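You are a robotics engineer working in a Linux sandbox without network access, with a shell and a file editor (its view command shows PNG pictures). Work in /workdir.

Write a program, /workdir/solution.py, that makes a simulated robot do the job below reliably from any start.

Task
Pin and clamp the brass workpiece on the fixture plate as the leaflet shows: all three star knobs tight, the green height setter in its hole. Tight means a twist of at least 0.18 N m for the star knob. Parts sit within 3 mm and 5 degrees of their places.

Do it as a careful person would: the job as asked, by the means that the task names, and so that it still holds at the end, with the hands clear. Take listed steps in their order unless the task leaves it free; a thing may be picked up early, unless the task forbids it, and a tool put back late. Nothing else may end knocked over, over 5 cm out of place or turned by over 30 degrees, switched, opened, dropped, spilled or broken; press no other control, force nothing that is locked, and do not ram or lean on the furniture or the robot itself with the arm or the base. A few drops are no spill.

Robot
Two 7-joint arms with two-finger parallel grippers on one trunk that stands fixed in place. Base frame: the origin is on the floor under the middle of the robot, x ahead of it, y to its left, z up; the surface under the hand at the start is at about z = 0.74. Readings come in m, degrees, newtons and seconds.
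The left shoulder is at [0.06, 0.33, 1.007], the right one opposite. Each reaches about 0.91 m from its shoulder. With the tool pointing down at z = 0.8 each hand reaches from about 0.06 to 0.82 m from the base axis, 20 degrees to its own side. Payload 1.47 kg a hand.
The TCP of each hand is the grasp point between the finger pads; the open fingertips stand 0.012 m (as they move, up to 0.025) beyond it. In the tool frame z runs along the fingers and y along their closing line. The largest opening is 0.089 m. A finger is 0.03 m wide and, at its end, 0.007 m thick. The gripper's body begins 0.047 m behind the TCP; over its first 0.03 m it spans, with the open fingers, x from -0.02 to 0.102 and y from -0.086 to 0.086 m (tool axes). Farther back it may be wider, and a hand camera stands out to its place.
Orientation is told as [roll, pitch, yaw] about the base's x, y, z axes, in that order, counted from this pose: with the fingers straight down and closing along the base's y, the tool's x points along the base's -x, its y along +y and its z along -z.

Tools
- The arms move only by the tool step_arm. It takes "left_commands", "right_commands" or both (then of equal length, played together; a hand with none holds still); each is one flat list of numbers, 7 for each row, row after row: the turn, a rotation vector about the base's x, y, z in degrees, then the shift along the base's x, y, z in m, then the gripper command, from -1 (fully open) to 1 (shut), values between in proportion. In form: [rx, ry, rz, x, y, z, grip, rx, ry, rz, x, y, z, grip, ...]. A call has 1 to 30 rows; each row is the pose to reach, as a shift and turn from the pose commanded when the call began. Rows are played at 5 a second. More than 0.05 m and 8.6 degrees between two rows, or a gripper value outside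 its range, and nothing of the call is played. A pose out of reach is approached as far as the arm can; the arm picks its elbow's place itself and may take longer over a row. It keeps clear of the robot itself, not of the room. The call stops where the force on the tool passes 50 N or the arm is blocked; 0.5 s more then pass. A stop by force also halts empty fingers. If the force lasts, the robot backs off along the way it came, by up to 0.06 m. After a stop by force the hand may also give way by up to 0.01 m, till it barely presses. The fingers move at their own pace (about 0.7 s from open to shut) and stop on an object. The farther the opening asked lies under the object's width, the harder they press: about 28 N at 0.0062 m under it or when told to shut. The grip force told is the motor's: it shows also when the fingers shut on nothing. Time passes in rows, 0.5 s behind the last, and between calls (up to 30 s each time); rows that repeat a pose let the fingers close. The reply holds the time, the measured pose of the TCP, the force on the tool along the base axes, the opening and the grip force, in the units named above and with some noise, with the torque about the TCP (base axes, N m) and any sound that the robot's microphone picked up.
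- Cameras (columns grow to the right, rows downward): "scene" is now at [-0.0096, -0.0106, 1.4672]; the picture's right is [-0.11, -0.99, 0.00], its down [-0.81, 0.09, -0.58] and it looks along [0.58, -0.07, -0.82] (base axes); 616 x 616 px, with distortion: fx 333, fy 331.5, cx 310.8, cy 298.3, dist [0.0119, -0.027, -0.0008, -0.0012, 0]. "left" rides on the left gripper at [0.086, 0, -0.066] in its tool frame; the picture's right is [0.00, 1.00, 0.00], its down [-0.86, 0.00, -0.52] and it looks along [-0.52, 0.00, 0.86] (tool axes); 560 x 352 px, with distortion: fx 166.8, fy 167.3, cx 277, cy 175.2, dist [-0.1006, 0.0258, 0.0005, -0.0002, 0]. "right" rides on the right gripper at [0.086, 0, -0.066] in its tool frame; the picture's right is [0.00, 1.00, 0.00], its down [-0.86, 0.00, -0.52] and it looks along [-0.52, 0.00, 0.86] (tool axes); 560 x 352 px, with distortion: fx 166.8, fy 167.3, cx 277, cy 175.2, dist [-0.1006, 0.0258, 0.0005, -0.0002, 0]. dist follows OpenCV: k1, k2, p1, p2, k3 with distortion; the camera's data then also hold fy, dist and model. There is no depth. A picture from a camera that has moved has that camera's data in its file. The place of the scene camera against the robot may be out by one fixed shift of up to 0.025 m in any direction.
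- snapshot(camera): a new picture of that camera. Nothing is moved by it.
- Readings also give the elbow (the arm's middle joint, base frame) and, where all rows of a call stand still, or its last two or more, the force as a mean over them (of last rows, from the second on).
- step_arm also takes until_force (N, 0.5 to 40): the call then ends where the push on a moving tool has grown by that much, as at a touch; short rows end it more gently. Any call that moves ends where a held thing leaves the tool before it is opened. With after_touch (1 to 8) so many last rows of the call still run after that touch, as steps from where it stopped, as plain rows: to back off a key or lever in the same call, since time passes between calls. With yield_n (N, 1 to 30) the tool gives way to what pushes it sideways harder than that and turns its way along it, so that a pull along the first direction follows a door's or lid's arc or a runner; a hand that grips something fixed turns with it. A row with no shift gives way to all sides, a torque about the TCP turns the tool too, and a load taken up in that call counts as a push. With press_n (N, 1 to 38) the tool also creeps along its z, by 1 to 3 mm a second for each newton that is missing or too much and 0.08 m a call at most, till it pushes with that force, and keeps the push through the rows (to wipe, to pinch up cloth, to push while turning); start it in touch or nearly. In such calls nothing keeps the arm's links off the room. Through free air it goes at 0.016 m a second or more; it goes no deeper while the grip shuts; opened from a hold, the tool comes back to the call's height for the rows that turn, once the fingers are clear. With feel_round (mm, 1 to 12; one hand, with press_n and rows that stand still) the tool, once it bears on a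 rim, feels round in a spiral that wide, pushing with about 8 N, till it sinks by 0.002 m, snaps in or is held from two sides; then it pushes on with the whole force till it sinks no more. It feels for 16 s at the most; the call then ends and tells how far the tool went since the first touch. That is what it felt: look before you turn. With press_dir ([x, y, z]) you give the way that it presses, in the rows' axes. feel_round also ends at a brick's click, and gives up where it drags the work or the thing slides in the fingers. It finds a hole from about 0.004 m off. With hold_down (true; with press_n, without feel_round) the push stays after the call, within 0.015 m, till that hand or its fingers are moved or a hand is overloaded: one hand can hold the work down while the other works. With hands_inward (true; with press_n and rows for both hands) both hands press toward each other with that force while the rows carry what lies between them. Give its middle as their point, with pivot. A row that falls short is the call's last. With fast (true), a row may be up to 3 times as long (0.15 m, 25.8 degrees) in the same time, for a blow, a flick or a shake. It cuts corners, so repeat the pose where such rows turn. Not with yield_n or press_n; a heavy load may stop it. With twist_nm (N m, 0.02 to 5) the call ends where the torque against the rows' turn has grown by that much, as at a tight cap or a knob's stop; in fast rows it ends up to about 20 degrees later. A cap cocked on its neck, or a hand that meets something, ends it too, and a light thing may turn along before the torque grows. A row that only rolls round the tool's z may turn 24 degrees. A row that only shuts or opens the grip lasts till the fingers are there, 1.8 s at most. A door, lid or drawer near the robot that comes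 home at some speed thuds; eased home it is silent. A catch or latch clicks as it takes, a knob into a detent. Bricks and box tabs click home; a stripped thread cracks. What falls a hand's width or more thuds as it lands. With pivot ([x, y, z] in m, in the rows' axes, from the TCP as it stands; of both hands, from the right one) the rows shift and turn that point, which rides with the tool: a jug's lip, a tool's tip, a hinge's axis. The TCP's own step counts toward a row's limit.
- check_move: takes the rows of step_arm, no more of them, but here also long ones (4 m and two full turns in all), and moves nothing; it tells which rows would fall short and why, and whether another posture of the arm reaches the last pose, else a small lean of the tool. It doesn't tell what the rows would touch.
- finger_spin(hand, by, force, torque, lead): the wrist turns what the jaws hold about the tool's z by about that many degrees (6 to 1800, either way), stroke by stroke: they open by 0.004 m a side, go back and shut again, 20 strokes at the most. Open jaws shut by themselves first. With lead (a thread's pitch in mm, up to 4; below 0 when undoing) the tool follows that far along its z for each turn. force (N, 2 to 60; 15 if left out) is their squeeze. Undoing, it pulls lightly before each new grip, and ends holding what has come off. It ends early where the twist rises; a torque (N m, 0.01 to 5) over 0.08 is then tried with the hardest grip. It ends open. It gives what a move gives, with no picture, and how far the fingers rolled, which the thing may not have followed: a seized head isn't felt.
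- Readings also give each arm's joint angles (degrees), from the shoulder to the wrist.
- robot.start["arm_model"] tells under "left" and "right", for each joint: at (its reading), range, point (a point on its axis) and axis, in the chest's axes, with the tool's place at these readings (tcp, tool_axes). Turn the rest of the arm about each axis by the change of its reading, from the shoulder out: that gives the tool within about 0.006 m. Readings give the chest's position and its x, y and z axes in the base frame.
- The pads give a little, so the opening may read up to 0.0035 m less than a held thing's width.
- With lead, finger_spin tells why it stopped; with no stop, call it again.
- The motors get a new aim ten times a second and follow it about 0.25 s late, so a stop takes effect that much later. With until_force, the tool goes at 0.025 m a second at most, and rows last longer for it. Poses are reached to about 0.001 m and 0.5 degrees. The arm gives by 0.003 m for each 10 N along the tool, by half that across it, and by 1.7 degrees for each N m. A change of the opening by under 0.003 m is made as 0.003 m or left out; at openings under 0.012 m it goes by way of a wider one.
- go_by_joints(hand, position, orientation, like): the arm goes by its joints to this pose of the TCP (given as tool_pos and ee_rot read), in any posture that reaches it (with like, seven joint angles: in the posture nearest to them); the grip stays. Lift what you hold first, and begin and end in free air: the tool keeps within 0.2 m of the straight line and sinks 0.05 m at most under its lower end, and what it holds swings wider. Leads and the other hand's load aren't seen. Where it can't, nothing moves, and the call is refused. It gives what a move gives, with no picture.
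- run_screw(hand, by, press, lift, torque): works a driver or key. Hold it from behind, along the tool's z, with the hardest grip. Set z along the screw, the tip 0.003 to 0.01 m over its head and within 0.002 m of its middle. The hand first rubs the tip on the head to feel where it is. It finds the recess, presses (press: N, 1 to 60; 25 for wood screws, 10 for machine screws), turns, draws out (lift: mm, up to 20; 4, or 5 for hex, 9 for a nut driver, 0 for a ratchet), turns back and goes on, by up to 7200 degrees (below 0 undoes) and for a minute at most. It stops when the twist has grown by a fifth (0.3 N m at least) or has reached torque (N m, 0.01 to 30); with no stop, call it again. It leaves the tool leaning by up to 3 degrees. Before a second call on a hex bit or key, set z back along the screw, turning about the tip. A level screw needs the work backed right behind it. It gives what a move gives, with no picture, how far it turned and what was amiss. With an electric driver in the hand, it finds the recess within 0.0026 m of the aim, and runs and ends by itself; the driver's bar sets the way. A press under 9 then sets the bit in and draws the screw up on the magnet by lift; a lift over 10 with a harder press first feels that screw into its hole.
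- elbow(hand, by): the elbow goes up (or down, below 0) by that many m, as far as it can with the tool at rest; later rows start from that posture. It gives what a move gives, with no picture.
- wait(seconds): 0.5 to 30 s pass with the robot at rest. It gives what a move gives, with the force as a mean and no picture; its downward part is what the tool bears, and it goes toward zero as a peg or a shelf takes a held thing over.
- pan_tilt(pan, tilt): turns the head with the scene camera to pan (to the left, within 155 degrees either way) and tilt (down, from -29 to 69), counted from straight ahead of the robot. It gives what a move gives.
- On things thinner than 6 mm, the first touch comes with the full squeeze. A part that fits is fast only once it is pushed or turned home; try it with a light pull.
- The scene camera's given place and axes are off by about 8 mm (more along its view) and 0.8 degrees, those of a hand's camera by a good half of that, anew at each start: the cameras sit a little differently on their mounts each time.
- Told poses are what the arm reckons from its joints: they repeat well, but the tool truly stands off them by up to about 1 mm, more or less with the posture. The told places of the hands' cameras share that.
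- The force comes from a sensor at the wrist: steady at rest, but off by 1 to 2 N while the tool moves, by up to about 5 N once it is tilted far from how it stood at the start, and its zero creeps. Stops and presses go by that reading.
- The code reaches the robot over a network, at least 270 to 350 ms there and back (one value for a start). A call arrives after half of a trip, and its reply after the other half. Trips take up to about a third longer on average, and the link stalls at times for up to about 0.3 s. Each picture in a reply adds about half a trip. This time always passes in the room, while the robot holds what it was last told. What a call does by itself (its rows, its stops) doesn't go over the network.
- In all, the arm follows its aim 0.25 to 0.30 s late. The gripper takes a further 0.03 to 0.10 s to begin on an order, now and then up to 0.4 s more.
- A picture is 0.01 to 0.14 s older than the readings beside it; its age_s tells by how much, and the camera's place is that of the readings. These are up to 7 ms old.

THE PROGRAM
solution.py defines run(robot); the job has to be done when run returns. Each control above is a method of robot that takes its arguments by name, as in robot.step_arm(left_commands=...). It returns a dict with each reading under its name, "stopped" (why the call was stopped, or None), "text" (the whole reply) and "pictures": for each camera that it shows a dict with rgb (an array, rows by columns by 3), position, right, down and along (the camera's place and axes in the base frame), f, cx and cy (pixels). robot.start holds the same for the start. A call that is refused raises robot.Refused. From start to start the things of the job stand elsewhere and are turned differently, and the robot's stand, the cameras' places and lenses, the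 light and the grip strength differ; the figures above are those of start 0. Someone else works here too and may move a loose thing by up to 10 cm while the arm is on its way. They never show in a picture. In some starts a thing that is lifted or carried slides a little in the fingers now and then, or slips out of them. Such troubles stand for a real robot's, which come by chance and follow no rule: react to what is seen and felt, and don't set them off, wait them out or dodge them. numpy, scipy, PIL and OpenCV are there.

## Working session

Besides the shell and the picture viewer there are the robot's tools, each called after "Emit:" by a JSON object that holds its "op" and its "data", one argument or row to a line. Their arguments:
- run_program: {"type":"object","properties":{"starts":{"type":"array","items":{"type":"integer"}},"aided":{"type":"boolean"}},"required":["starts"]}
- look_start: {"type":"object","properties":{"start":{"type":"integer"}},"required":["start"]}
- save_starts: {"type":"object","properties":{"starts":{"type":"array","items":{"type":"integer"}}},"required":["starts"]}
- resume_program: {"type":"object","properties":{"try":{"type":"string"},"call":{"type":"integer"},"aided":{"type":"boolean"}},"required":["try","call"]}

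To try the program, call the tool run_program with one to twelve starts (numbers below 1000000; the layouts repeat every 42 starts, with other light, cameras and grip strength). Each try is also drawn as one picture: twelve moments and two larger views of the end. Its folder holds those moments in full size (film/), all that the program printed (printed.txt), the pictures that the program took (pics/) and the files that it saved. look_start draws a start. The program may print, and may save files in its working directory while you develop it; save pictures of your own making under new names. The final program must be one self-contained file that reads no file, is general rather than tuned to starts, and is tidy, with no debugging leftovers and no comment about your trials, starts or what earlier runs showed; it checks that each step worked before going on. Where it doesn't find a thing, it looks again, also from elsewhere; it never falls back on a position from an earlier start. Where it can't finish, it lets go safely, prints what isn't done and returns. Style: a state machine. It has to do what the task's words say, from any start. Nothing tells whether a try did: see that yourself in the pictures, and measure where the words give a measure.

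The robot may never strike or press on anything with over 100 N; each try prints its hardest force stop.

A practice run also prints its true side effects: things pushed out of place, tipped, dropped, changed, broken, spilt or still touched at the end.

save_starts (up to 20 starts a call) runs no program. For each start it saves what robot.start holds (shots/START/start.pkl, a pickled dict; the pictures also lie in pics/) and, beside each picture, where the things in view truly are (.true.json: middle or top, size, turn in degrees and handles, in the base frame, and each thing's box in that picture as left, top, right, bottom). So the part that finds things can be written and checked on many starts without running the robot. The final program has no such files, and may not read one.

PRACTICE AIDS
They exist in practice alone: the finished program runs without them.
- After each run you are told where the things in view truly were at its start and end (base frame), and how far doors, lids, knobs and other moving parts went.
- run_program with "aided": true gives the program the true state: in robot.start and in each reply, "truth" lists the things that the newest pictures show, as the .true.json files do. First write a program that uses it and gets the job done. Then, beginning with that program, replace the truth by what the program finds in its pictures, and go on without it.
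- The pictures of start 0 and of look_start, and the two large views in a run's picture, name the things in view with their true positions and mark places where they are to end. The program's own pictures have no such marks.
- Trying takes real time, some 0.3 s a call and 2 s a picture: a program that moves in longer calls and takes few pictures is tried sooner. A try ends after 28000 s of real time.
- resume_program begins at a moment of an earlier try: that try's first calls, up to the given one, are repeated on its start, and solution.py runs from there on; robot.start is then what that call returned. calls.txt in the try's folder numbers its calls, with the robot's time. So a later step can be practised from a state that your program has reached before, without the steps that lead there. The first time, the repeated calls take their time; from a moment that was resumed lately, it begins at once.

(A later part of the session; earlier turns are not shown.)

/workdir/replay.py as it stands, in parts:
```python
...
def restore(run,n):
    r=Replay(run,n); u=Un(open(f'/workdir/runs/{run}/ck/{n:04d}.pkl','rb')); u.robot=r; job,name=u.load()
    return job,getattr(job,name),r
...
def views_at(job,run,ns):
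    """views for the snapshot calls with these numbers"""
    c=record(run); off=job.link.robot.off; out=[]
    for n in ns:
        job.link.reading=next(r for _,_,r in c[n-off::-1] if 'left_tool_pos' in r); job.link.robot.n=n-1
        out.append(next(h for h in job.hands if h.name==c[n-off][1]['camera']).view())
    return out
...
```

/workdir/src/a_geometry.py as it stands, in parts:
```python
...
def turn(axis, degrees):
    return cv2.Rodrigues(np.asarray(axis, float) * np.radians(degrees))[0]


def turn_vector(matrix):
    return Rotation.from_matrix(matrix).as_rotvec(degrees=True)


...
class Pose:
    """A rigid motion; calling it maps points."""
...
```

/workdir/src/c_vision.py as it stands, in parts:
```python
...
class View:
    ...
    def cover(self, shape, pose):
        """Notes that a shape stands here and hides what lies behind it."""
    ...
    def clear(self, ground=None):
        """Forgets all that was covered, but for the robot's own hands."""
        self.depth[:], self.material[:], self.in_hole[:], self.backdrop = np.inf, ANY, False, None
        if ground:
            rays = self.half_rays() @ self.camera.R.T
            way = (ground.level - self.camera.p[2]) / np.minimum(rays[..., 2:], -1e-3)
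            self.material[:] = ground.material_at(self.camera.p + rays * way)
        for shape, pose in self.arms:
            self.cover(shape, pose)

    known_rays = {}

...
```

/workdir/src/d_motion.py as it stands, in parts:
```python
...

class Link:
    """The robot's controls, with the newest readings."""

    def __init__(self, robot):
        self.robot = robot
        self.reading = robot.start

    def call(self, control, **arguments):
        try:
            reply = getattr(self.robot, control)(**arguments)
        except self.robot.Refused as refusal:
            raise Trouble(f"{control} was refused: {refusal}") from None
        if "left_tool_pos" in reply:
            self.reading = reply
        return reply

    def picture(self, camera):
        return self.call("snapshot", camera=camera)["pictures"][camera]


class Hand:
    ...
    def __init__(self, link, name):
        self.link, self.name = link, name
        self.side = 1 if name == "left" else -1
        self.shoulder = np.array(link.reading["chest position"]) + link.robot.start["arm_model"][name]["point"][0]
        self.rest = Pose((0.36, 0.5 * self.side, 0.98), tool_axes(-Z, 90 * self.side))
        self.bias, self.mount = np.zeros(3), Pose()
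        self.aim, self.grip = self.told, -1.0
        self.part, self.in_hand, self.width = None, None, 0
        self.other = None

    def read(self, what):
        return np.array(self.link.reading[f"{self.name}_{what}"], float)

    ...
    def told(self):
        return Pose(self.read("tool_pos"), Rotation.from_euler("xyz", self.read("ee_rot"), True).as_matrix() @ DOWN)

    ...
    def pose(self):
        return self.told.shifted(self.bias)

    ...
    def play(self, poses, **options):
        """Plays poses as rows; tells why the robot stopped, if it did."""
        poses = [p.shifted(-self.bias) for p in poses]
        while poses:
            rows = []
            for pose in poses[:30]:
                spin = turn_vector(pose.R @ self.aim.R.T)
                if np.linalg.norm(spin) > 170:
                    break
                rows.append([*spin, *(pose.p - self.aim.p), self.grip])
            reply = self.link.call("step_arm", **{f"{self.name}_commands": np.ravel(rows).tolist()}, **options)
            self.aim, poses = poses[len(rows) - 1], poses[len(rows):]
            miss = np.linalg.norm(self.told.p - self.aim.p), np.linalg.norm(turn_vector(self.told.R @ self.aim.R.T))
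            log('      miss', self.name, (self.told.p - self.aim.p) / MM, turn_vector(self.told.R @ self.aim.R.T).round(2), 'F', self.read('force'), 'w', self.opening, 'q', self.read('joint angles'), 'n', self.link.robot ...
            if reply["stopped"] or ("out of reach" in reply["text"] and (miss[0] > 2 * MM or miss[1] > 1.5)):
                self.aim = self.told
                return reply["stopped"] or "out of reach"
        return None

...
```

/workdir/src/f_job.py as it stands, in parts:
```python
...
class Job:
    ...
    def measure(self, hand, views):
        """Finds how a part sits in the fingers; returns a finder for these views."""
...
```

```bash
cd /workdir && cat src/f_job.py
```

```text
# ---------------------------------------------------------------- the job

KIT = [[PIN_HOLDER], [KNOB_HOLDER], [BOARD], [WORKPIECE], [CLAMP] * 3, [SETTER], [KNOB] * 3 + [POST] * 3, [PIN] * 2]
HOLDERS = (PIN_HOLDER, KNOB_HOLDER)
THREAD_PITCH, TIGHT_TWIST = 1.25, 0.3
MAX_MISHAPS = 30


def backed(tool, distance):
    return tool.shifted(-distance * tool.axis)


def misplacement(shape, pose, goal):
    """How far a pose is from a goal, in metres and degrees; turns that leave the shape alike do not count."""
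    if shape.round:
        angle = angle_between(pose.axis, goal.axis)
    else:
        angle = min(np.linalg.norm(turn_vector(pose.R @ (goal @ spin).R.T)) for spin in spins(360 if shape is CLAMP else 180))
    return np.linalg.norm(pose(shape.centre) - goal(shape.centre)), angle


class Job:
    """The state machine: each state does one thing, checks it, and returns the next state."""

    def __init__(self, robot):
        self.link = Link(robot)
        self.hands = left, right = Hand(self.link, "left"), Hand(self.link, "right")
        left.other, right.other = right, left
        self.planner, self.places, self.plan, self.hand = None, [], None, None
        self.mishaps = self.surveys = 0
        self.suspect = None

    def run(self):
        state = self.stand_back
        while state:
            log('STATE', state.__name__, self.link.reading['clock'], self.link.robot.n, round(time.process_time())) #DEV
            checkpoint(self, state) #DEV
            try:
                state = state()
            except Trouble as trouble:
                print(f"{state.__name__}: {trouble}")
                log('TROUBLE', trouble) #DEV
                self.mishaps += 1
                state = self.recover if self.mishaps < MAX_MISHAPS else self.finish

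    # ---- moving and looking

    def travel(self, hand, goal, opening=None):
        """Takes a hand along a clear way to a pose."""
        if opening is not None:
            hand.set_grip(opening)
        hand.raise_elbow()
        hand.move(*self.planner.route(hand, goal, max(hand.opening, opening or 0)))

    def send_to_rest(self, *hands):
        for hand in hands:
            if np.linalg.norm(hand.goal.p - hand.rest.p) > 0.01:
                self.travel(hand, hand.rest, None if hand.part else FULL_OPENING)

    def tour(self, hand, stops):
        """Pictures from a hand's camera at those of the stops that it can reach."""
        self.send_to_rest(hand.other)
        views = []
        for stop in stops:
            pose = self.planner.viewpoint(hand, *stop)
            if pose:
                self.travel(hand, pose, FULL_OPENING)
                views.append(hand.view())
        return views

    def finder(self, views, but=()):
        """A finder for new views, which are first lined up on the plate where enough of it shows."""
        plate = self.planner.plate
        finder = Finder(views, self.planner.ground, [t for t in self.planner.things if t not in but])
        for view in views:
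            seen = refine(PLATE, plate, [view], [0.7] * 3 + [0.25] * 3, (2.5, 1.5, 1.5))
            count, share = edge_support(PLATE, seen, view)
            if count > 300 and share > 0.6:
                view.camera = plate @ seen.inverse @ view.camera
        return finder

    def loose_parts(self):
        placed = [place.part for place in self.places]
        return [t for t in self.planner.things if t.shape in SIGNS and t.shape not in HOLDERS and t not in placed]

    # ---- getting to know the bench

    def stand_back(self):
        for hand in sorted(self.hands, key=lambda hand: -hand.side * hand.pose.p[1]):
            hand.go_by_joints(hand.rest)
        return self.locate_plate

    def locate_plate(self):
        for pan, tilt in ((0, 52), (12, 46), (-12, 58)):
            self.link.call("pan_tilt", pan=pan, tilt=tilt)
            score, plate = match_plate(View(self.link.picture("scene")), np.array([0.6, 0, 0.756]),
                                       np.array([0.27, 0.35]), 2 * MM, [0], [-4, 0, 4])
            log('plate', score, plate.p) #DEV
            if score > 0.45:
                self.planner = Planner(self.hands, plate)
                self.planner.things = [Thing(LEAFLET, Pose(plate.p + (0.15, y, 0), EASEL)) for y in (0, 0.42)]
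                return self.calibrate
        raise Trouble("the fixture plate is not in sight")

    def survey_stops(self, hand, spots):
        top = self.planner.plate.p + PLATE_HEIGHT * Z
        return [(top + (x, hand.side * y, 0.16), np.zeros(3), -Z, hand.side * yaw) for x, y, yaw in spots]

    def calibrate(self):
        """Measures how each hand's camera sits, and where the plate is, while taking a first look round."""
        guess, tours, plates = self.planner.plate, [], []
        top = guess.p + PLATE_HEIGHT * Z
        for hand in self.hands:
            hand.mount, hand.bias = Pose(), np.zeros(3)
            outward = across(top - hand.shoulder, Z)
            sideways = np.cross(outward, Z)
            slants = [(0, sideways, 0), (45, sideways, 28), (90, outward, 22), (135, outward, -22), (180, sideways, 0)]
            views = self.tour(hand, self.survey_stops(hand, [(-0.13, 0.33, 20), (0.04, 0.33, 20), (0.04, 0.12, 0), (-0.13, 0.12, 0)]))
            close = self.tour(hand, [(top, np.array([0.035, 0, 0.125]), turn(axis, lean) @ -Z, hand.side * yaw)
                                     for yaw, axis, lean in slants])
            views += close + self.tour(hand, self.survey_stops(hand, [(0, 0.27, 180), (0, 0.25, 90)]))
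            seen = [(view, match_plate(view, top, 0.06, 2 * MM, np.arange(-12, 13, 8) * MM, [0])[1]) for view in close]
            for _ in range(2):
                sightings = [(view.told, view.camera.inverse @ pose) for view, start in seen
                             for pose in [sight_plate(view, start)] if pose]
                if len(sightings) < 3:
                    raise Trouble(f"the {hand.name} camera sees too little of the plate")
                hand.mount, plate, misfits = calibrate(sightings)
                for view in views:
                    view.camera = view.told @ hand.mount
                seen = [(view, plate) for view in views]
            log('calibration', hand.mount.p / MM, turn_vector(hand.mount.R), plate.p, turn_vector(plate.R), misfits.round(2)) #DEV
            if np.sum(misfits < 1) < 4:
                raise Trouble(f"the {hand.name} camera's pictures of the plate disagree")
            tours.append(views)
            plates.append(plate)
        plate = Pose(np.mean([p.p for p in plates], 0), turn(Z, np.mean([turn_vector(p.R)[2] for p in plates])))
        for hand, views, own in zip(self.hands, tours, plates):
            hand.bias = plate.p - own.p
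            for view in views:
                view.camera = view.camera.shifted(hand.bias)
        self.planner.plate, self.places = plate, leaflet_places(plate)
        self.map_bench(tours[0] + tours[1])
        return self.choose

    def map_bench(self, views):
        """Finds everything afresh in views of the whole bench."""
        planner, plate = self.planner, self.planner.plate
        ground = planner.ground = Ground(views, plate)
        known = [Thing(PLATE, plate)] + [Thing(LUG, plate @ Pose(side * 0.1295 * Y)) for side in (1, -1)]
        finder = Finder(views, ground, known + [place.part for place in self.places if place.part])
        finder.find_leaflet(plate)
        for shapes in KIT:
            if KNOB in shapes:
                ground.rule_out_neighbours(views, finder.known)
                finder = Finder(views, ground, finder.known)
            finder.find_missing(shapes, plate.p[:2] - (0.22, 0.46), plate.p[:2] + (0.33, 0.43))
        planner.things, planner.clutter = finder.known, ground.clutter(views, finder.known)
        log_things(self) #DEV

    def survey(self):
        """Looks over the whole bench again, each time from other places."""
        self.surveys += 1
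        if self.surveys > 4:
            return self.finish
        shift, views = 0.025 * (-1) ** self.surveys * (1 + self.surveys // 3), []
        for hand in self.hands:
            spots = [(-0.13, 0.36, 20), (-0.12, 0.12, 0), (0.02, 0.05, 30), (0.12, 0.16, 20), (0.12, 0.33, 20),
                     (0.1, 0.3, 100), (0.08, 0.25, 180), (-0.08, 0.25, 180), (0, 0.2, 270)]
            views += self.tour(hand, self.survey_stops(hand, [(x + shift, y - shift, yaw) for x, y, yaw in spots]))
        self.map_bench(views)
        return self.choose

    def search(self):
        """Looks round a spot where something was not as expected."""
        planner, spot = self.planner, np.r_[self.suspect[:2], self.planner.plate.p[2] + 0.16]
        hand = min(self.hands, key=lambda hand: np.linalg.norm(spot - hand.shoulder))
        views = self.tour(hand, [(spot + (x, hand.side * y, 0), np.zeros(3), -Z, hand.side * yaw) for x, y, yaw in
                                 [(-0.04, 0.07, 20), (-0.04, -0.07, 0), (0.07, -0.05, 45), (0.05, 0.03, 110), (0, 0, 190)]])
        near = [t for t in planner.things if t.shape in SIGNS and np.linalg.norm(t.centre[:2] - spot[:2]) < 0.16]
        finder = self.finder(views, near)
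        for thing in sorted(near, key=lambda t: t.centre[2]):
            pose = finder.settle(thing.shape, thing.pose)
            if finder.worth(thing.shape, pose) or not nearest_views(views, thing.centre, 1):
                thing.pose = pose
                finder.note(thing)
        for place in self.places:
            if place.part and (place.part not in finder.known or not self.is_seated(place, place.part.pose)):
                place.part, place.done = None, False
        for shapes in KIT:
            finder.find_missing(shapes, spot[:2] - 0.17, spot[:2] + 0.17)
        planner.things, self.suspect = finder.known, None
        log_things(self) #DEV
        return self.choose

    # ---- bringing one part to its place

    @staticmethod
    def is_seated(place, pose):
        sunk = np.clip(place.pose.p[2] - pose.p[2], 0, 8 * MM) * (place.shape is KNOB)
        if place.shape is PIN and pose.axis[2] < 0:
            pose = pose @ Pose(PIN.height * Z, turn(X, 180))
        way, angle = misplacement(place.shape, pose.shifted(sunk * Z), place.pose)
        return way < 2.5 * MM and angle < 4.5

    def choose(self):
        """Decides what to do for the leaflet's next step."""
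        planner, loose = self.planner, self.loose_parts()
        place = next((place for place in self.places if not place.done), None)
        if place is None:
            return self.finish
        blockers = planner.in_the_way(place, loose)
        for part in blockers:
            if part.shape is place.shape and self.is_seated(place, part.pose):
                place.part, place.done = part, place.shape is not KNOB
                return self.choose
        if place.part:
            self.plan = SimpleNamespace(place=place)
            return self.tighten
        parts = blockers[:1] or [part for part in loose if part.shape is place.shape]
        if not parts:
            return self.survey
        if len(blockers) > 1 or parts[0].shape is not place.shape:
            self.plan = planner.plan_aside(parts[0])
        else:
            self.plan = planner.plan(parts, place)
            if not self.plan.pick:
                neighbours = sorted(set(loose) - set(parts), key=lambda t: min(np.linalg.norm(t.centre - p.centre) for p in parts))
                asides = itertools.chain((planner.plan_aside(part, place) for part in parts),
                                         (planner.plan_aside(part) for part in neighbours[:2]))
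                self.plan = next(filter(None, asides), None)
        if not self.plan:
            self.suspect = parts[0].centre
            raise Trouble(f"no way to grip a {parts[0].shape.name}")
        log('PLAN', place.label, self.plan.place.label, round(self.plan.cost, 1), self.plan.pick.hand.name, self.plan.pick.part.centre, 'handover' * bool(self.plan.handover)) #DEV
        return self.fetch

    def fetch(self):
        """Takes a last look at the part, grips it and lifts it."""
        pick = self.plan.pick
        hand, part, grasp = pick.hand, pick.part, pick.grasp
        self.hand, self.grasp, self.suspect, part.pose = hand, grasp, part.centre, pick.pose
        self.send_to_rest(hand.other)
        self.travel(hand, hand.eased(backed(part.pose @ pick.held, APPROACH), 0.64), grasp.opening)
        finder = self.finder([hand.view()], (part,))
        pose = refine(part.shape, part.pose, finder.views, [1.5, 1.5, 0.3, 0.7, 0.7, 3])
        log_fit('fetch', finder, part.shape, part.pose, pose) #DEV
        if not finder.worth(part.shape, pose):
            self.planner.things.remove(part)
            raise Trouble(f"the {part.shape.name} is not where it was")
        part.pose = pose
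        tool = pose @ pick.held
        if hand.feel(backed(tool, 0.7 * APPROACH), tool, force=5):
            if np.linalg.norm(hand.pose.p - tool.p) > 2 * MM:
                raise Trouble(f"the fingers met something on the way to the {part.shape.name}")
            hand.move(backed(hand.goal, 0.5 * MM))
        self.take(hand, part, grasp)
        hand.move(hand.goal.shifted(0.03 * Z), pace=0.012)
        self.check_hold(hand)
        return self.hand_over if self.plan.handover else self.align if self.plan.place.lead else self.put_down

    def take(self, hand, part, grasp):
        hand.open_to(0)
        if not -4 * MM < hand.opening - grasp.width < (5.5 if grasp.width == 28 * MM else 2) * MM:
            raise Trouble(f"the {part.shape.name} is not between the {hand.name} fingers")
        hand.part, hand.in_hand, hand.width = part, hand.pose.inverse @ part.pose, hand.opening

    def check_hold(self, hand):
        self.suspect = hand.pose.p
        hand.part.pose = hand.pose @ hand.in_hand
        if not hand.holds:
            raise Trouble(f"the {hand.part.shape.name} has slipped out")

    def measure(self, hand, views):
        """Finds how a part sits in the fingers; returns a finder for these views."""
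        part, tool = hand.part, hand.pose
        finder = self.finder(views, (part,))
        expected = tool @ hand.in_hand
        pose = finder.track(part.shape, expected, tool)
        log_fit('measure', finder, part.shape, expected, pose, tool) #DEV
        part.pose, hand.in_hand = pose, tool.inverse @ pose
        return finder

    def hand_over(self):
        """Passes a lying part to the other hand, which takes it by its top."""
        giver, taker, meeting = self.hand, self.hand.other, self.plan.handover
        part = giver.part
        self.travel(giver, meeting.pose @ self.plan.pick.held)
        self.check_hold(giver)
        self.travel(taker, backed(meeting.pose @ meeting.held, APPROACH), meeting.grasp.opening)
        self.check_hold(giver)
        self.measure(giver, [giver.view(), taker.view()])
        tool = part.pose @ meeting.held
        if taker.feel(backed(tool, 0.7 * APPROACH), tool, force=5):
            raise Trouble("the hands met at the handover")
        self.take(taker, part, meeting.grasp)
        giver.part, self.hand, self.grasp = None, taker, meeting.grasp
        giver.open_to(self.plan.pick.grasp.width + 16 * MM)
        giver.move(backed(giver.goal, 0.06), pace=0.015)
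        self.check_hold(taker)
        self.send_to_rest(giver)
        return self.align

    def align(self):
        """Holds the part just over its place, and corrects it by the pictures of both hands."""
        hand, place, planner = self.hand, self.plan.place, self.planner
        part = hand.part
        self.target = planner.setting(hand, self.grasp, hand.in_hand.inverse, place, (part,))[1]
        if not self.target:
            raise Trouble(f"the {part.shape.name} cannot be set down as it is held")
        tools = [self.tool_over(place.lead + 0.012), self.tool_over(0)]
        self.travel(hand, tools[0])
        self.check_hold(hand)
        post = planner.watch_pose(hand, tools, self.target.p + (place.lead + 0.012) * Z)
        if post:
            self.travel(hand.other, post, FULL_OPENING)
        self.watchers = [hand] + [hand.other] * bool(post)
        for look in range(4):
            self.check_hold(hand)
            self.measure(hand, [watcher.view() for watcher in self.watchers])
            goal = self.tool_over(place.lead + 0.004)
            off = np.linalg.norm((part.pose.p - self.target.p)[:2])
            log('   off', (part.pose.p - self.target.p) / MM, turn_vector(part.pose.R @ self.target.R.T).round(2)) #DEV
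            if look and off < 0.7 * MM and misplacement(part.shape, part.pose, self.target)[1] < 0.8:
                break
            if hand.feel(goal, force=5):
                hand.move(hand.goal.shifted(0.006 * Z))
        return self.insert

    def tool_over(self, height):
        return self.target.shifted(height * Z) @ self.hand.in_hand.inverse

    def insert(self):
        """Lowers the part till it sits."""
        hand, place = self.hand, self.plan.place
        final = self.tool_over(0)
        touched = hand.feel(self.tool_over(place.lead + 0.0015), self.tool_over(-0.002), force=7, pace=0.0015)
        short = hand.pose.p[2] - final.p[2]
        log('   inserted', touched, round(short / MM, 2), hand.read('force'), hand.read('moment')) #DEV
        self.check_hold(hand)
        if short > 1.5 * MM:
            hand.move(self.tool_over(place.lead + 0.006), pace=0.005)
            raise Trouble(f"the {place.shape.name} sticks {short / MM:.0f} mm short of its seat")
        return self.release

    def release(self):
        """Lets go, draws back, and sees whether the part sits."""
        hand, place = self.hand, self.plan.place
        part, hand.part = hand.part, None
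        hand.open_to(self.grasp.opening)
        hand.move(backed(hand.goal, 0.03), pace=0.01)
        finder = self.finder([watcher.view() for watcher in self.watchers], (part,))
        part.pose = refine(part.shape, self.target, finder.views, [1, 1, 1, 2, 2, 2])
        log_fit('seated', finder, part.shape, self.target, part.pose) #DEV
        self.send_to_rest(hand.other)
        if not finder.worth(part.shape, part.pose) or (place.label and not self.is_seated(place, part.pose)):
            raise Trouble(f"the {part.shape.name} does not sit as it should")
        place.part, place.done, self.suspect = part, place.shape is not KNOB, None
        return self.choose

    def put_down(self):
        """Lays the part on a free spot."""
        hand, self.target = self.hand, self.plan.place.pose
        self.travel(hand, self.tool_over(0.02))
        self.check_hold(hand)
        hand.feel(self.tool_over(-0.004), force=3, pace=0.002)
        hand.part.pose, hand.part = self.target, None
        hand.open_to(self.grasp.opening + 0.004)
        hand.move(backed(hand.goal, 0.03), pace=0.01)
        return self.choose

    def tighten(self):
        """Screws a knob down till the twist is reached."""
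        place, planner = self.plan.place, self.planner
        knob = place.part
        _, pick = next(planner.picks([knob], setting_grasps), (0, None))
        if not pick:
            raise Trouble("no way to grip the knob")
        hand = self.hand = pick.hand
        upright = Pose(np.r_[place.pose.p[:2], knob.pose.p[2]], swing(knob.pose.axis, Z) @ knob.pose.R)
        tool = upright @ pick.held
        self.send_to_rest(hand.other)
        self.travel(hand, backed(tool, 0.03), pick.grasp.opening)
        hand.feel(tool, force=5)
        for _ in range(4):
            reply = self.link.call("finger_spin", hand=hand.name, by=1800, force=15, torque=TIGHT_TWIST, lead=THREAD_PITCH)
            log('   spin', hand.told.p - hand.aim.p, hand.read('moment'), hand.opening, hand.read('joint angles')) #DEV
            hand.aim = hand.told
            if "twist" in reply["text"]:
                break
        hand.set_grip(0.045)
        hand.move(backed(hand.goal, 0.03), pace=0.01)
        knob.pose = upright.shifted(-0.006 * Z)
        place.done = True
        return self.choose

    # ---- mishaps and the end

    def recover(self):
        """Gets the hands free or goes on with what they hold, and has a look at what went wrong."""
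        if not self.places:
            return self.stand_back
        self.planner.doubt = 1.5
        for hand in self.hands:
            if hand.part and not hand.holds:
                self.suspect = hand.pose.p
                self.planner.things.remove(hand.part)
                hand.part = None
            if not hand.part:
                hand.set_grip(max(hand.opening, 0.02) + 0.006)
                hand.play(hand.path([backed(hand.goal, 0.04)], 0.01))
        if any(hand.part for hand in self.hands):
            self.send_to_rest(self.hand.other)
            if self.plan.handover and self.hand is self.plan.pick.hand:
                return self.hand_over
            return self.align if self.plan.place.lead else self.put_down
        return self.choose if self.suspect is None else self.search

    def finish(self):
        """Takes the hands away and tells what is left undone."""
        for hand in self.hands:
            try:
                self.send_to_rest(hand)
            except Trouble as trouble:
                print(trouble)
        undone = [place.label for place in self.places if not place.done]
        print("Not done: " + ", ".join(undone) if undone or not self.places else "The set-up is complete.")


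def run(robot):
    Job(robot).run()
```

View /workdir/start0/pics/000_scene.png

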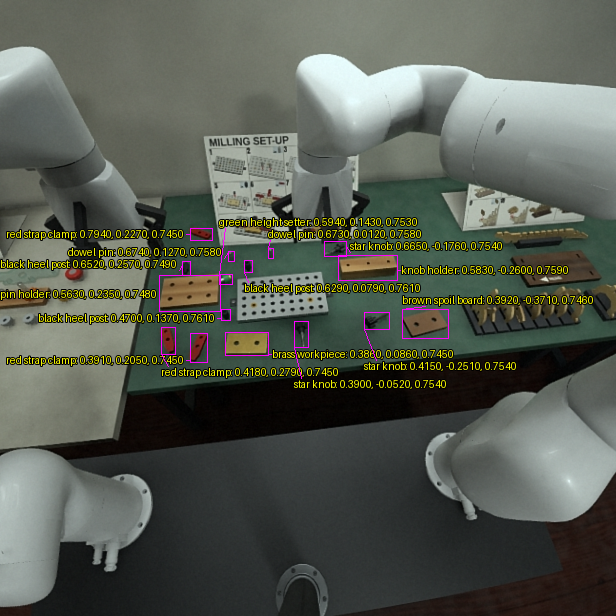

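```bash
cd /workdir && cat replay.py t14.py fits.py common.py && ls runs/010_start1 runs/010_start1/ck | head -70 && grep -v miss runs/010_start24/log.txt | grep -v '^offer' | head -80
```

```text
"""from replay import *; job,state,robot = restore('010_start1', 56)"""
import os,sys,pickle
sys.path.insert(0,'/workdir')
from common import calls
exec(''.join(open(f'/workdir/src/{f}').read() for f in sorted(os.listdir('/workdir/src')) if f.endswith('.py'))+open('/workdir/dev_head.py').read())
os.makedirs('/workdir/runs/tmp',exist_ok=True); os.chdir('/workdir/runs/tmp')
def log(*a): print(*a) if LOUD[0] and 'miss' not in str(a[0]) else None
LOUD=[True]
def checkpoint(*a): pass
_C={}
def record(run):
    if run not in _C: _C.clear(); _C[run]=[c for c in calls(run) if not isinstance(c[2],tuple)]
    return _C[run]
class Replay(Recorder):
    class Refused(Exception): pass
    def __init__(s,run,n):
        s.c=record(run); s.n=n; s.start=s.c[0][2]; s.off=int(sorted(os.listdir(f'/workdir/runs/{run}/ck'))[0][:4]) if s.c[1][0]!='go_by_joints' else 0
    def __getattr__(s,name):
        def call(**kw):
            s.n+=1
            while s.c[s.n-s.off][0]!=name or s.c[s.n-s.off][1].get('camera')!=kw.get('camera'): s.n+=1
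            return s.c[s.n-s.off][2]
        return call
def restore(run,n):
    r=Replay(run,n); u=Un(open(f'/workdir/runs/{run}/ck/{n:04d}.pkl','rb')); u.robot=r; job,name=u.load()
    return job,getattr(job,name),r
def states(run): return [(l.split()[1],int(l.split()[3])) for l in open(f'/workdir/runs/{run}/log.txt') if l.startswith('STATE')]
def views_at(job,run,ns):
    """views for the snapshot calls with these numbers"""
    c=record(run); off=job.link.robot.off; out=[]
    for n in ns:
        job.link.reading=next(r for _,_,r in c[n-off::-1] if 'left_tool_pos' in r); job.link.robot.n=n-1
        out.append(next(h for h in job.hands if h.name==c[n-off][1]['camera']).view())
    return out
def snaps(run,a,b):
    c=record(run); off=Replay(run,0).off
    return [n for n in range(a,min(b,len(c)+off-1)+1) if c[n-off][0]=='snapshot']
from replay import *
import glob
for f in glob.glob('fit_*'): os.remove(f)
for run,n0,pairs in (('010_start24',56,[(59,60),(62,63),(65,66),(68,69),(80,81)]),('010_start1',56,[(60,61),(63,64)])):
    job,st,r=restore(run,n0); h=job.hand; ih=h.in_hand
    for p in pairs:
        V=views_at(job,run,p); h.in_hand=ih; job.measure(h,V)
import sys,glob,cv2,numpy as np
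d=sys.argv[1]; fs=sorted(glob.glob(f'/workdir/runs/{d}/fit_*.png'))
if len(sys.argv)>2: fs=[f for f in fs if any(int(a.split('-')[0])<=int(f[-7:-4])<=int(a.split('-')[-1]) for a in sys.argv[2:])]
t=[]
for f in fs:
    im=cv2.imread(f); t+=[im[:,i:i+300] for i in range(0,im.shape[1],300)]
n=min(5,len(t)); t+=[t[0]*0]*(-len(t)%n)
cv2.imwrite('/workdir/v/a.png',np.vstack([np.hstack(t[i:i+n]) for i in range(0,len(t),n)]))
import json, pickle, numpy as np, cv2
def truth(s):
    seen={}
    for c in ['scene','left','right']:
        for t in json.load(open(f'/workdir/shots/{s}/pics/000_{c}.true.json'))['things']:
            seen[(t['name'],tuple(t['centre']))]=t
    return [seen[k] for k in sorted(seen)]
def start(s): return pickle.load(open(f'/workdir/shots/{s}/start.pkl','rb'))
def K(p): return np.array([[p['f'],0,p['cx']],[0,p.get('fy',p['f']),p['cy']],[0,0,1.]])
def proj(p,P):
    P=np.asarray(P,float); sh=P.shape[:-1]
    R=np.array([p['right'],p['down'],p['along']],float)
    q=(P.reshape(-1,3)-np.array(p['position']))@R.T
    x=q[:,0]/q[:,2]; y=q[:,1]/q[:,2]
    k1,k2,p1,p2,k3=p['dist']; r2=x*x+y*y
    f=1+k1*r2+k2*r2*r2+k3*r2**3
    xd=x*f+2*p1*x*y+p2*(r2+2*x*x); yd=y*f+p1*(r2+2*y*y)+2*p2*x*y
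    return np.stack([p['f']*xd+p['cx'],p['fy']*yd+p['cy']],-1).reshape(sh+(2,))
def ortho(p,x0,x1,y0,y1,z,res):
    xs=np.arange(x1,x0,-res); ys=np.arange(y1,y0,-res)
    X,Y=np.meshgrid(xs,ys,indexing='ij')
    uv=proj(p,np.stack([X,Y,np.full_like(X,z)],-1)).astype(np.float32)
    return cv2.remap(p['rgb'],uv[...,0],uv[...,1],cv2.INTER_CUBIC)

def calls(d):
    out=[]
    with open(f'/workdir/runs/{d}/calls.pkl','rb') as f:
        while True:
            try: out.append(pickle.load(f))
            except (EOFError,pickle.UnpicklingError): return out
runs/010_start1:
calls.pkl
calls.txt
ck
film
film.png
fit_001.jpg
fit_002.jpg
fit_003.jpg
fit_004.jpg
fit_005.jpg
fit_006.jpg
fit_007.jpg
fit_008.jpg
fit_009.jpg
log.txt
pics
printed.txt
solution.py

runs/010_start1/ck:
0049.pkl
0056.pkl
0064.pkl
0065.pkl
0072.pkl
0074.pkl
0088.pkl
0094.pkl
0113.pkl
0115.pkl
0117.pkl
0119.pkl
STATE stand_back 0.0 0 1
STATE locate_plate 5.3 2 1
plate 0.7716563 [ 0.568 -0.06   0.74 ]
STATE calibrate 6.9 4 1
calibration [ 0.7219 -0.6114  8.8512] [-0.0608 -0.5175  0.0268] [ 0.5697 -0.0592  0.7393] [0.     0.     0.0241] [0.47 0.58 0.51 0.31 0.53 0.42 0.5  0.4  0.35]
calibration [ 0.1197 -4.7987 -1.149 ] [-0.8785 -0.1148  0.3572] [ 0.5693 -0.0601  0.7398] [ 0.      0.     -0.0596] [0.64 0.41 0.75 0.21 0.45 0.2  0.86 0.46 0.63]
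   thing leaflet [ 0.804 -0.117  0.872] 90
   thing pin holder [0.614 0.186 0.748] 0
   thing knob holder [ 0.634 -0.31   0.759] 0
   thing spoil board [ 0.468 -0.408  0.746] 0
   thing workpiece [ 0.44  -0.221  0.745] 0
   thing strap clamp [0.42  0.136 0.745] 0
   thing strap clamp [ 0.45  -0.044  0.745] 0
   thing strap clamp [0.403 0.055 0.745] 0
   thing height setter [ 0.659 -0.062  0.755] 0
   thing star knob [ 0.41  -0.133  0.754] 90
   thing star knob [ 0.577 -0.352  0.753] 89
   thing heel post [0.684 0.13  0.761] 0
   thing heel post [0.467 0.277 0.761] 0
   thing heel post [0.724 0.258 0.761] 0
   thing star knob [ 0.561 -0.249  0.751] 94
   thing dowel pin [0.482 0.177 0.758] 0
   thing dowel pin [0.53  0.225 0.758] 0
STATE choose 80.1 49 21
PLAN left pin left pin 0.0 left [0.5296 0.2247 0.7576] 
STATE fetch 80.1 49 21
   [51 t=102.3] elbow {'hand': 'left', 'by': 0.2} ['left hand out of reach, approached as far as the arm can: row 1']
      sight None
   fit 1 fetch dowel pin [-0.45  0.07 -0.01] [ 0.05 -0.05 -0.04] merit [0.33 0.61] [0.62]
STATE align 112.1 56 21
      sight (array([-0.6201,  0.1996,  0.1288]), array([ 0.06, -0.14,  0.03]))
      sight None
   fit 2 measure dowel pin [ 0.36 -0.55 -0.22] [ 0.46 -0.58 -0.02] merit [-0.19  0.63] [0.63, 0.77]
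   off [ 0.7095 -0.2754 23.7193] [ 0.32 -0.67 -0.13]
      sight (array([-0.3771,  0.2235,  0.4229]), array([ 0.09, -0.13,  0.02]))
      sight None
   fit 3 measure dowel pin [ 1.06 -0.18 -1.04] [ 0.7  -2.3   0.09] merit [-0.23  0.68] [0.66, 0.93]
   off [ 0.1024  0.0278 17.0874] [ 2.04 -1.28 -0.22]
      sight (array([-0.4687,  0.1437,  0.3861]), array([ 0.11, -0.12,  0.05]))
      sight None
   fit 4 measure dowel pin [ 0.34 -0.01 -0.2 ] [ 0.74 -0.95  0.06] merit [-0.29  0.64] [0.67, 0.85]
   off [ 0.4747  0.1575 16.4668] [ 0.84 -0.91  0.11]
      sight (array([-0.4776,  0.279 ,  0.2367]), array([ 0.11, -0.16,  0.05]))
      sight None
   fit 5 measure dowel pin [-0.24  0.02 -0.09] [-0.36  0.26 -0.04] merit [-0.28  0.67] [0.68, 0.79]
   off [-0.1032  0.1224 16.2037] [-0.39  0.48  0.19]
STATE insert 127.8 69 23
   [70 t=133.3] step_arm {'until_force': 7} ["stopped in row 15 (left hand): the force on the tool changed by as much as was asked; the commanded pose now lies on the row's line, as far along as the tool got"]
   inserted True 1.88 [-0.3 -0.2  0.8] [ 0.02 -0.03  0.  ]
TROUBLE the dowel pin sticks 2 mm short of its seat
STATE recover 135.2 71 23
   [73 t=139.6] elbow {'hand': 'right', 'by': 0.2} ['right hand out of reach, approached as far as the arm can: row 1']
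STATE align 145.4 75 23
   [77 t=150.1] elbow {'hand': 'right', 'by': 0.2} ['right hand out of reach, approached as far as the arm can: row 1']
      sight (array([-0.1051,  0.5633,  0.3554]), array([ 0.08, -0.17,  0.09]))
      sight (array([ 0.3486, -0.9698,  0.3222]), array([ 0.06, -0.23, -0.38]))
   fit 6 measure dowel pin [-1.24  0.9   1.06] [0.3  1.44 0.02] merit [-0.2   0.63] [0.62, 0.79]
   off [ 0.7947  0.7772 22.6778] [-0.8   1.31  0.15]
      sight (array([-0.2212,  0.4698,  0.3597]), array([ 0.09, -0.13,  0.09]))
      sight (array([ 0.317 , -0.9948,  0.3509]), array([ 0.06, -0.24, -0.35]))
   fit 7 measure dowel pin [ 0.1  -0.23  0.05] [-0.31 -0.41 -0.03] merit [-0.23  0.63] [0.62, 0.87]
   off [-0.1059 -0.2857 16.2801] [ 0.12 -0.28 -0.25]
STATE insert 159.8 84 24
   inserted False 0.49 [-2.3  1.8  5.6] [ 0.07  0.05 -0.01]
STATE release 165.1 85 24
      sight (array([-0.0872,  0.3007,  0.2611]), array([ 0.04, -0.13,  0.07]))
      sight (array([ 0.2802, -1.0051,  0.3244]), array([ 0.04, -0.23, -0.34]))
   fit 8 seated dowel pin [ 0.05 -0.15 -0.69] [-0.01  0.01  0.  ] merit [-0.14  0.51] [0.39, 0.72]
TROUBLE the dowel pin does not sit as it should
STATE recover 176.6 91 24
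STATE search 180.7 93 24
      sight (array([-0.2567,  0.0513,  0.271 ]), array([ 0.05,  0.09, -0.06]))
      sight (array([-0.0214, -0.2571, -0.1086]), array([-0.04, -0.12, -0.09]))
      sight (array([-0.0768, -0.3182, -0.6502]), array([-0.09,  0.08, -0.08]))
      sight (array([-0.2716, -0.0794, -0.4842]), array([ 0.07,  0.3 , -0.1 ]))
      sight (array([ 0.0486,  0.0931, -0.3368]), array([ 0.2 , -0.11, -0.03]))
   thing leaflet [ 0.804 -0.117  0.872] 90
   thing pin holder [0.614 0.186 0.748] 0
   thing knob holder [ 0.634 -0.31   0.759] 0
   thing spoil board [ 0.468 -0.408  0.746] 0
```

```bash
cd /workdir && python3 - <<'E'
import re
def sub(f,a,b):
    s=open(f).read(); assert s.count(a)==1,(f,a,s.count(a)); open(f,'w').write(s.replace(a,b))
sub('src/c_vision.py','''        for shape, pose in self.arms:
            self.cover(shape, pose)
''','''        for shape, pose in self.arms:
            self.cover(shape, pose)
        self.depth = cv2.erode(self.depth, np.ones((3, 3)))
''')
sub('src/d_motion.py','''            self.aim, poses = poses[len(rows) - 1], poses[len(rows):]
''','''            played, poses = [self.aim] + poses[:len(rows)], poses[len(rows):]
            self.aim = played[-1]
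''')
sub('src/d_motion.py','''                self.aim = self.told
                return reply["stopped"] or "out of reach"
''','''                self.aim = nearest_on(played, self.told.p) if "row's line" in reply["text"] else self.told
                return reply["stopped"] or "out of reach"
''')
sub('src/d_motion.py','''class Link:''','''def nearest_on(poses, point):
    """The pose on the way through several that is nearest to a point."""
    between = []
    for a, b in zip(poses, poses[1:]):
        step = b.p - a.p
        share = np.clip((point - a.p) @ step / (step @ step + 1e-12), 0, 1)
        between.append(Pose(a.p + share * step, turn(turn_vector(b.R @ a.R.T), share) @ a.R))
    return min(between, key=lambda pose: np.linalg.norm(pose.p - point))


class Link:''')
sub('src/d_motion.py','Pose((0.36, 0.5 * self.side, 0.98)','Pose((0.44, 0.5 * self.side, 0.98)')
E
cat > t14.py <<'E'
from replay import *
import glob
for f in glob.glob('fit_*'): os.remove(f)
for run,n0,pairs in (('010_start24',56,[(59,60),(62,63),(65,66),(68,69),(80,81)]),('010_start1',56,[(60,61),(63,64)])):
    job,st,r=restore(run,n0); h=job.hand; ih=h.in_hand
    for p in pairs:
        V=views_at(job,run,p); h.in_hand=ih; job.measure(h,V)
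E
python3 t14.py; python3 fits.py tmp 1-5
```

```text
   fit 1 measure dowel pin [ 0.04 -0.47  0.28] [0.33 0.51 0.  ] merit [-0.22  0.69] [0.73, 0.75]
   fit 2 measure dowel pin [ 0.98 -0.94 -0.71] [-0.18 -1.56  0.01] merit [-0.3   0.72] [0.77, 0.92]
   fit 3 measure dowel pin [ 0.86 -0.55 -0.49] [ 0.36 -0.7   0.01] merit [-0.27  0.69] [0.74, 0.75]
   fit 4 measure dowel pin [-2.24 -0.79  2.4 ] [ 0.    2.21 -0.02] merit [-0.28  0.72] [0.78, 0.57]
   fit 5 measure dowel pin [-0.42  0.45  0.08] [ 0.12  0.85 -0.01] merit [-0.23  0.67] [0.74, 0.87]
   fit 6 measure dowel pin [ 0.07  0.68 -0.5 ] [-0.81 -0.88 -0.06] merit [-0.09  0.67] [0.71, 0.79]
   fit 7 measure dowel pin [ 0.28  0.87 -0.36] [ 0.1  -1.3  -0.04] merit [-0.16  0.74] [0.78, 0.86]
```

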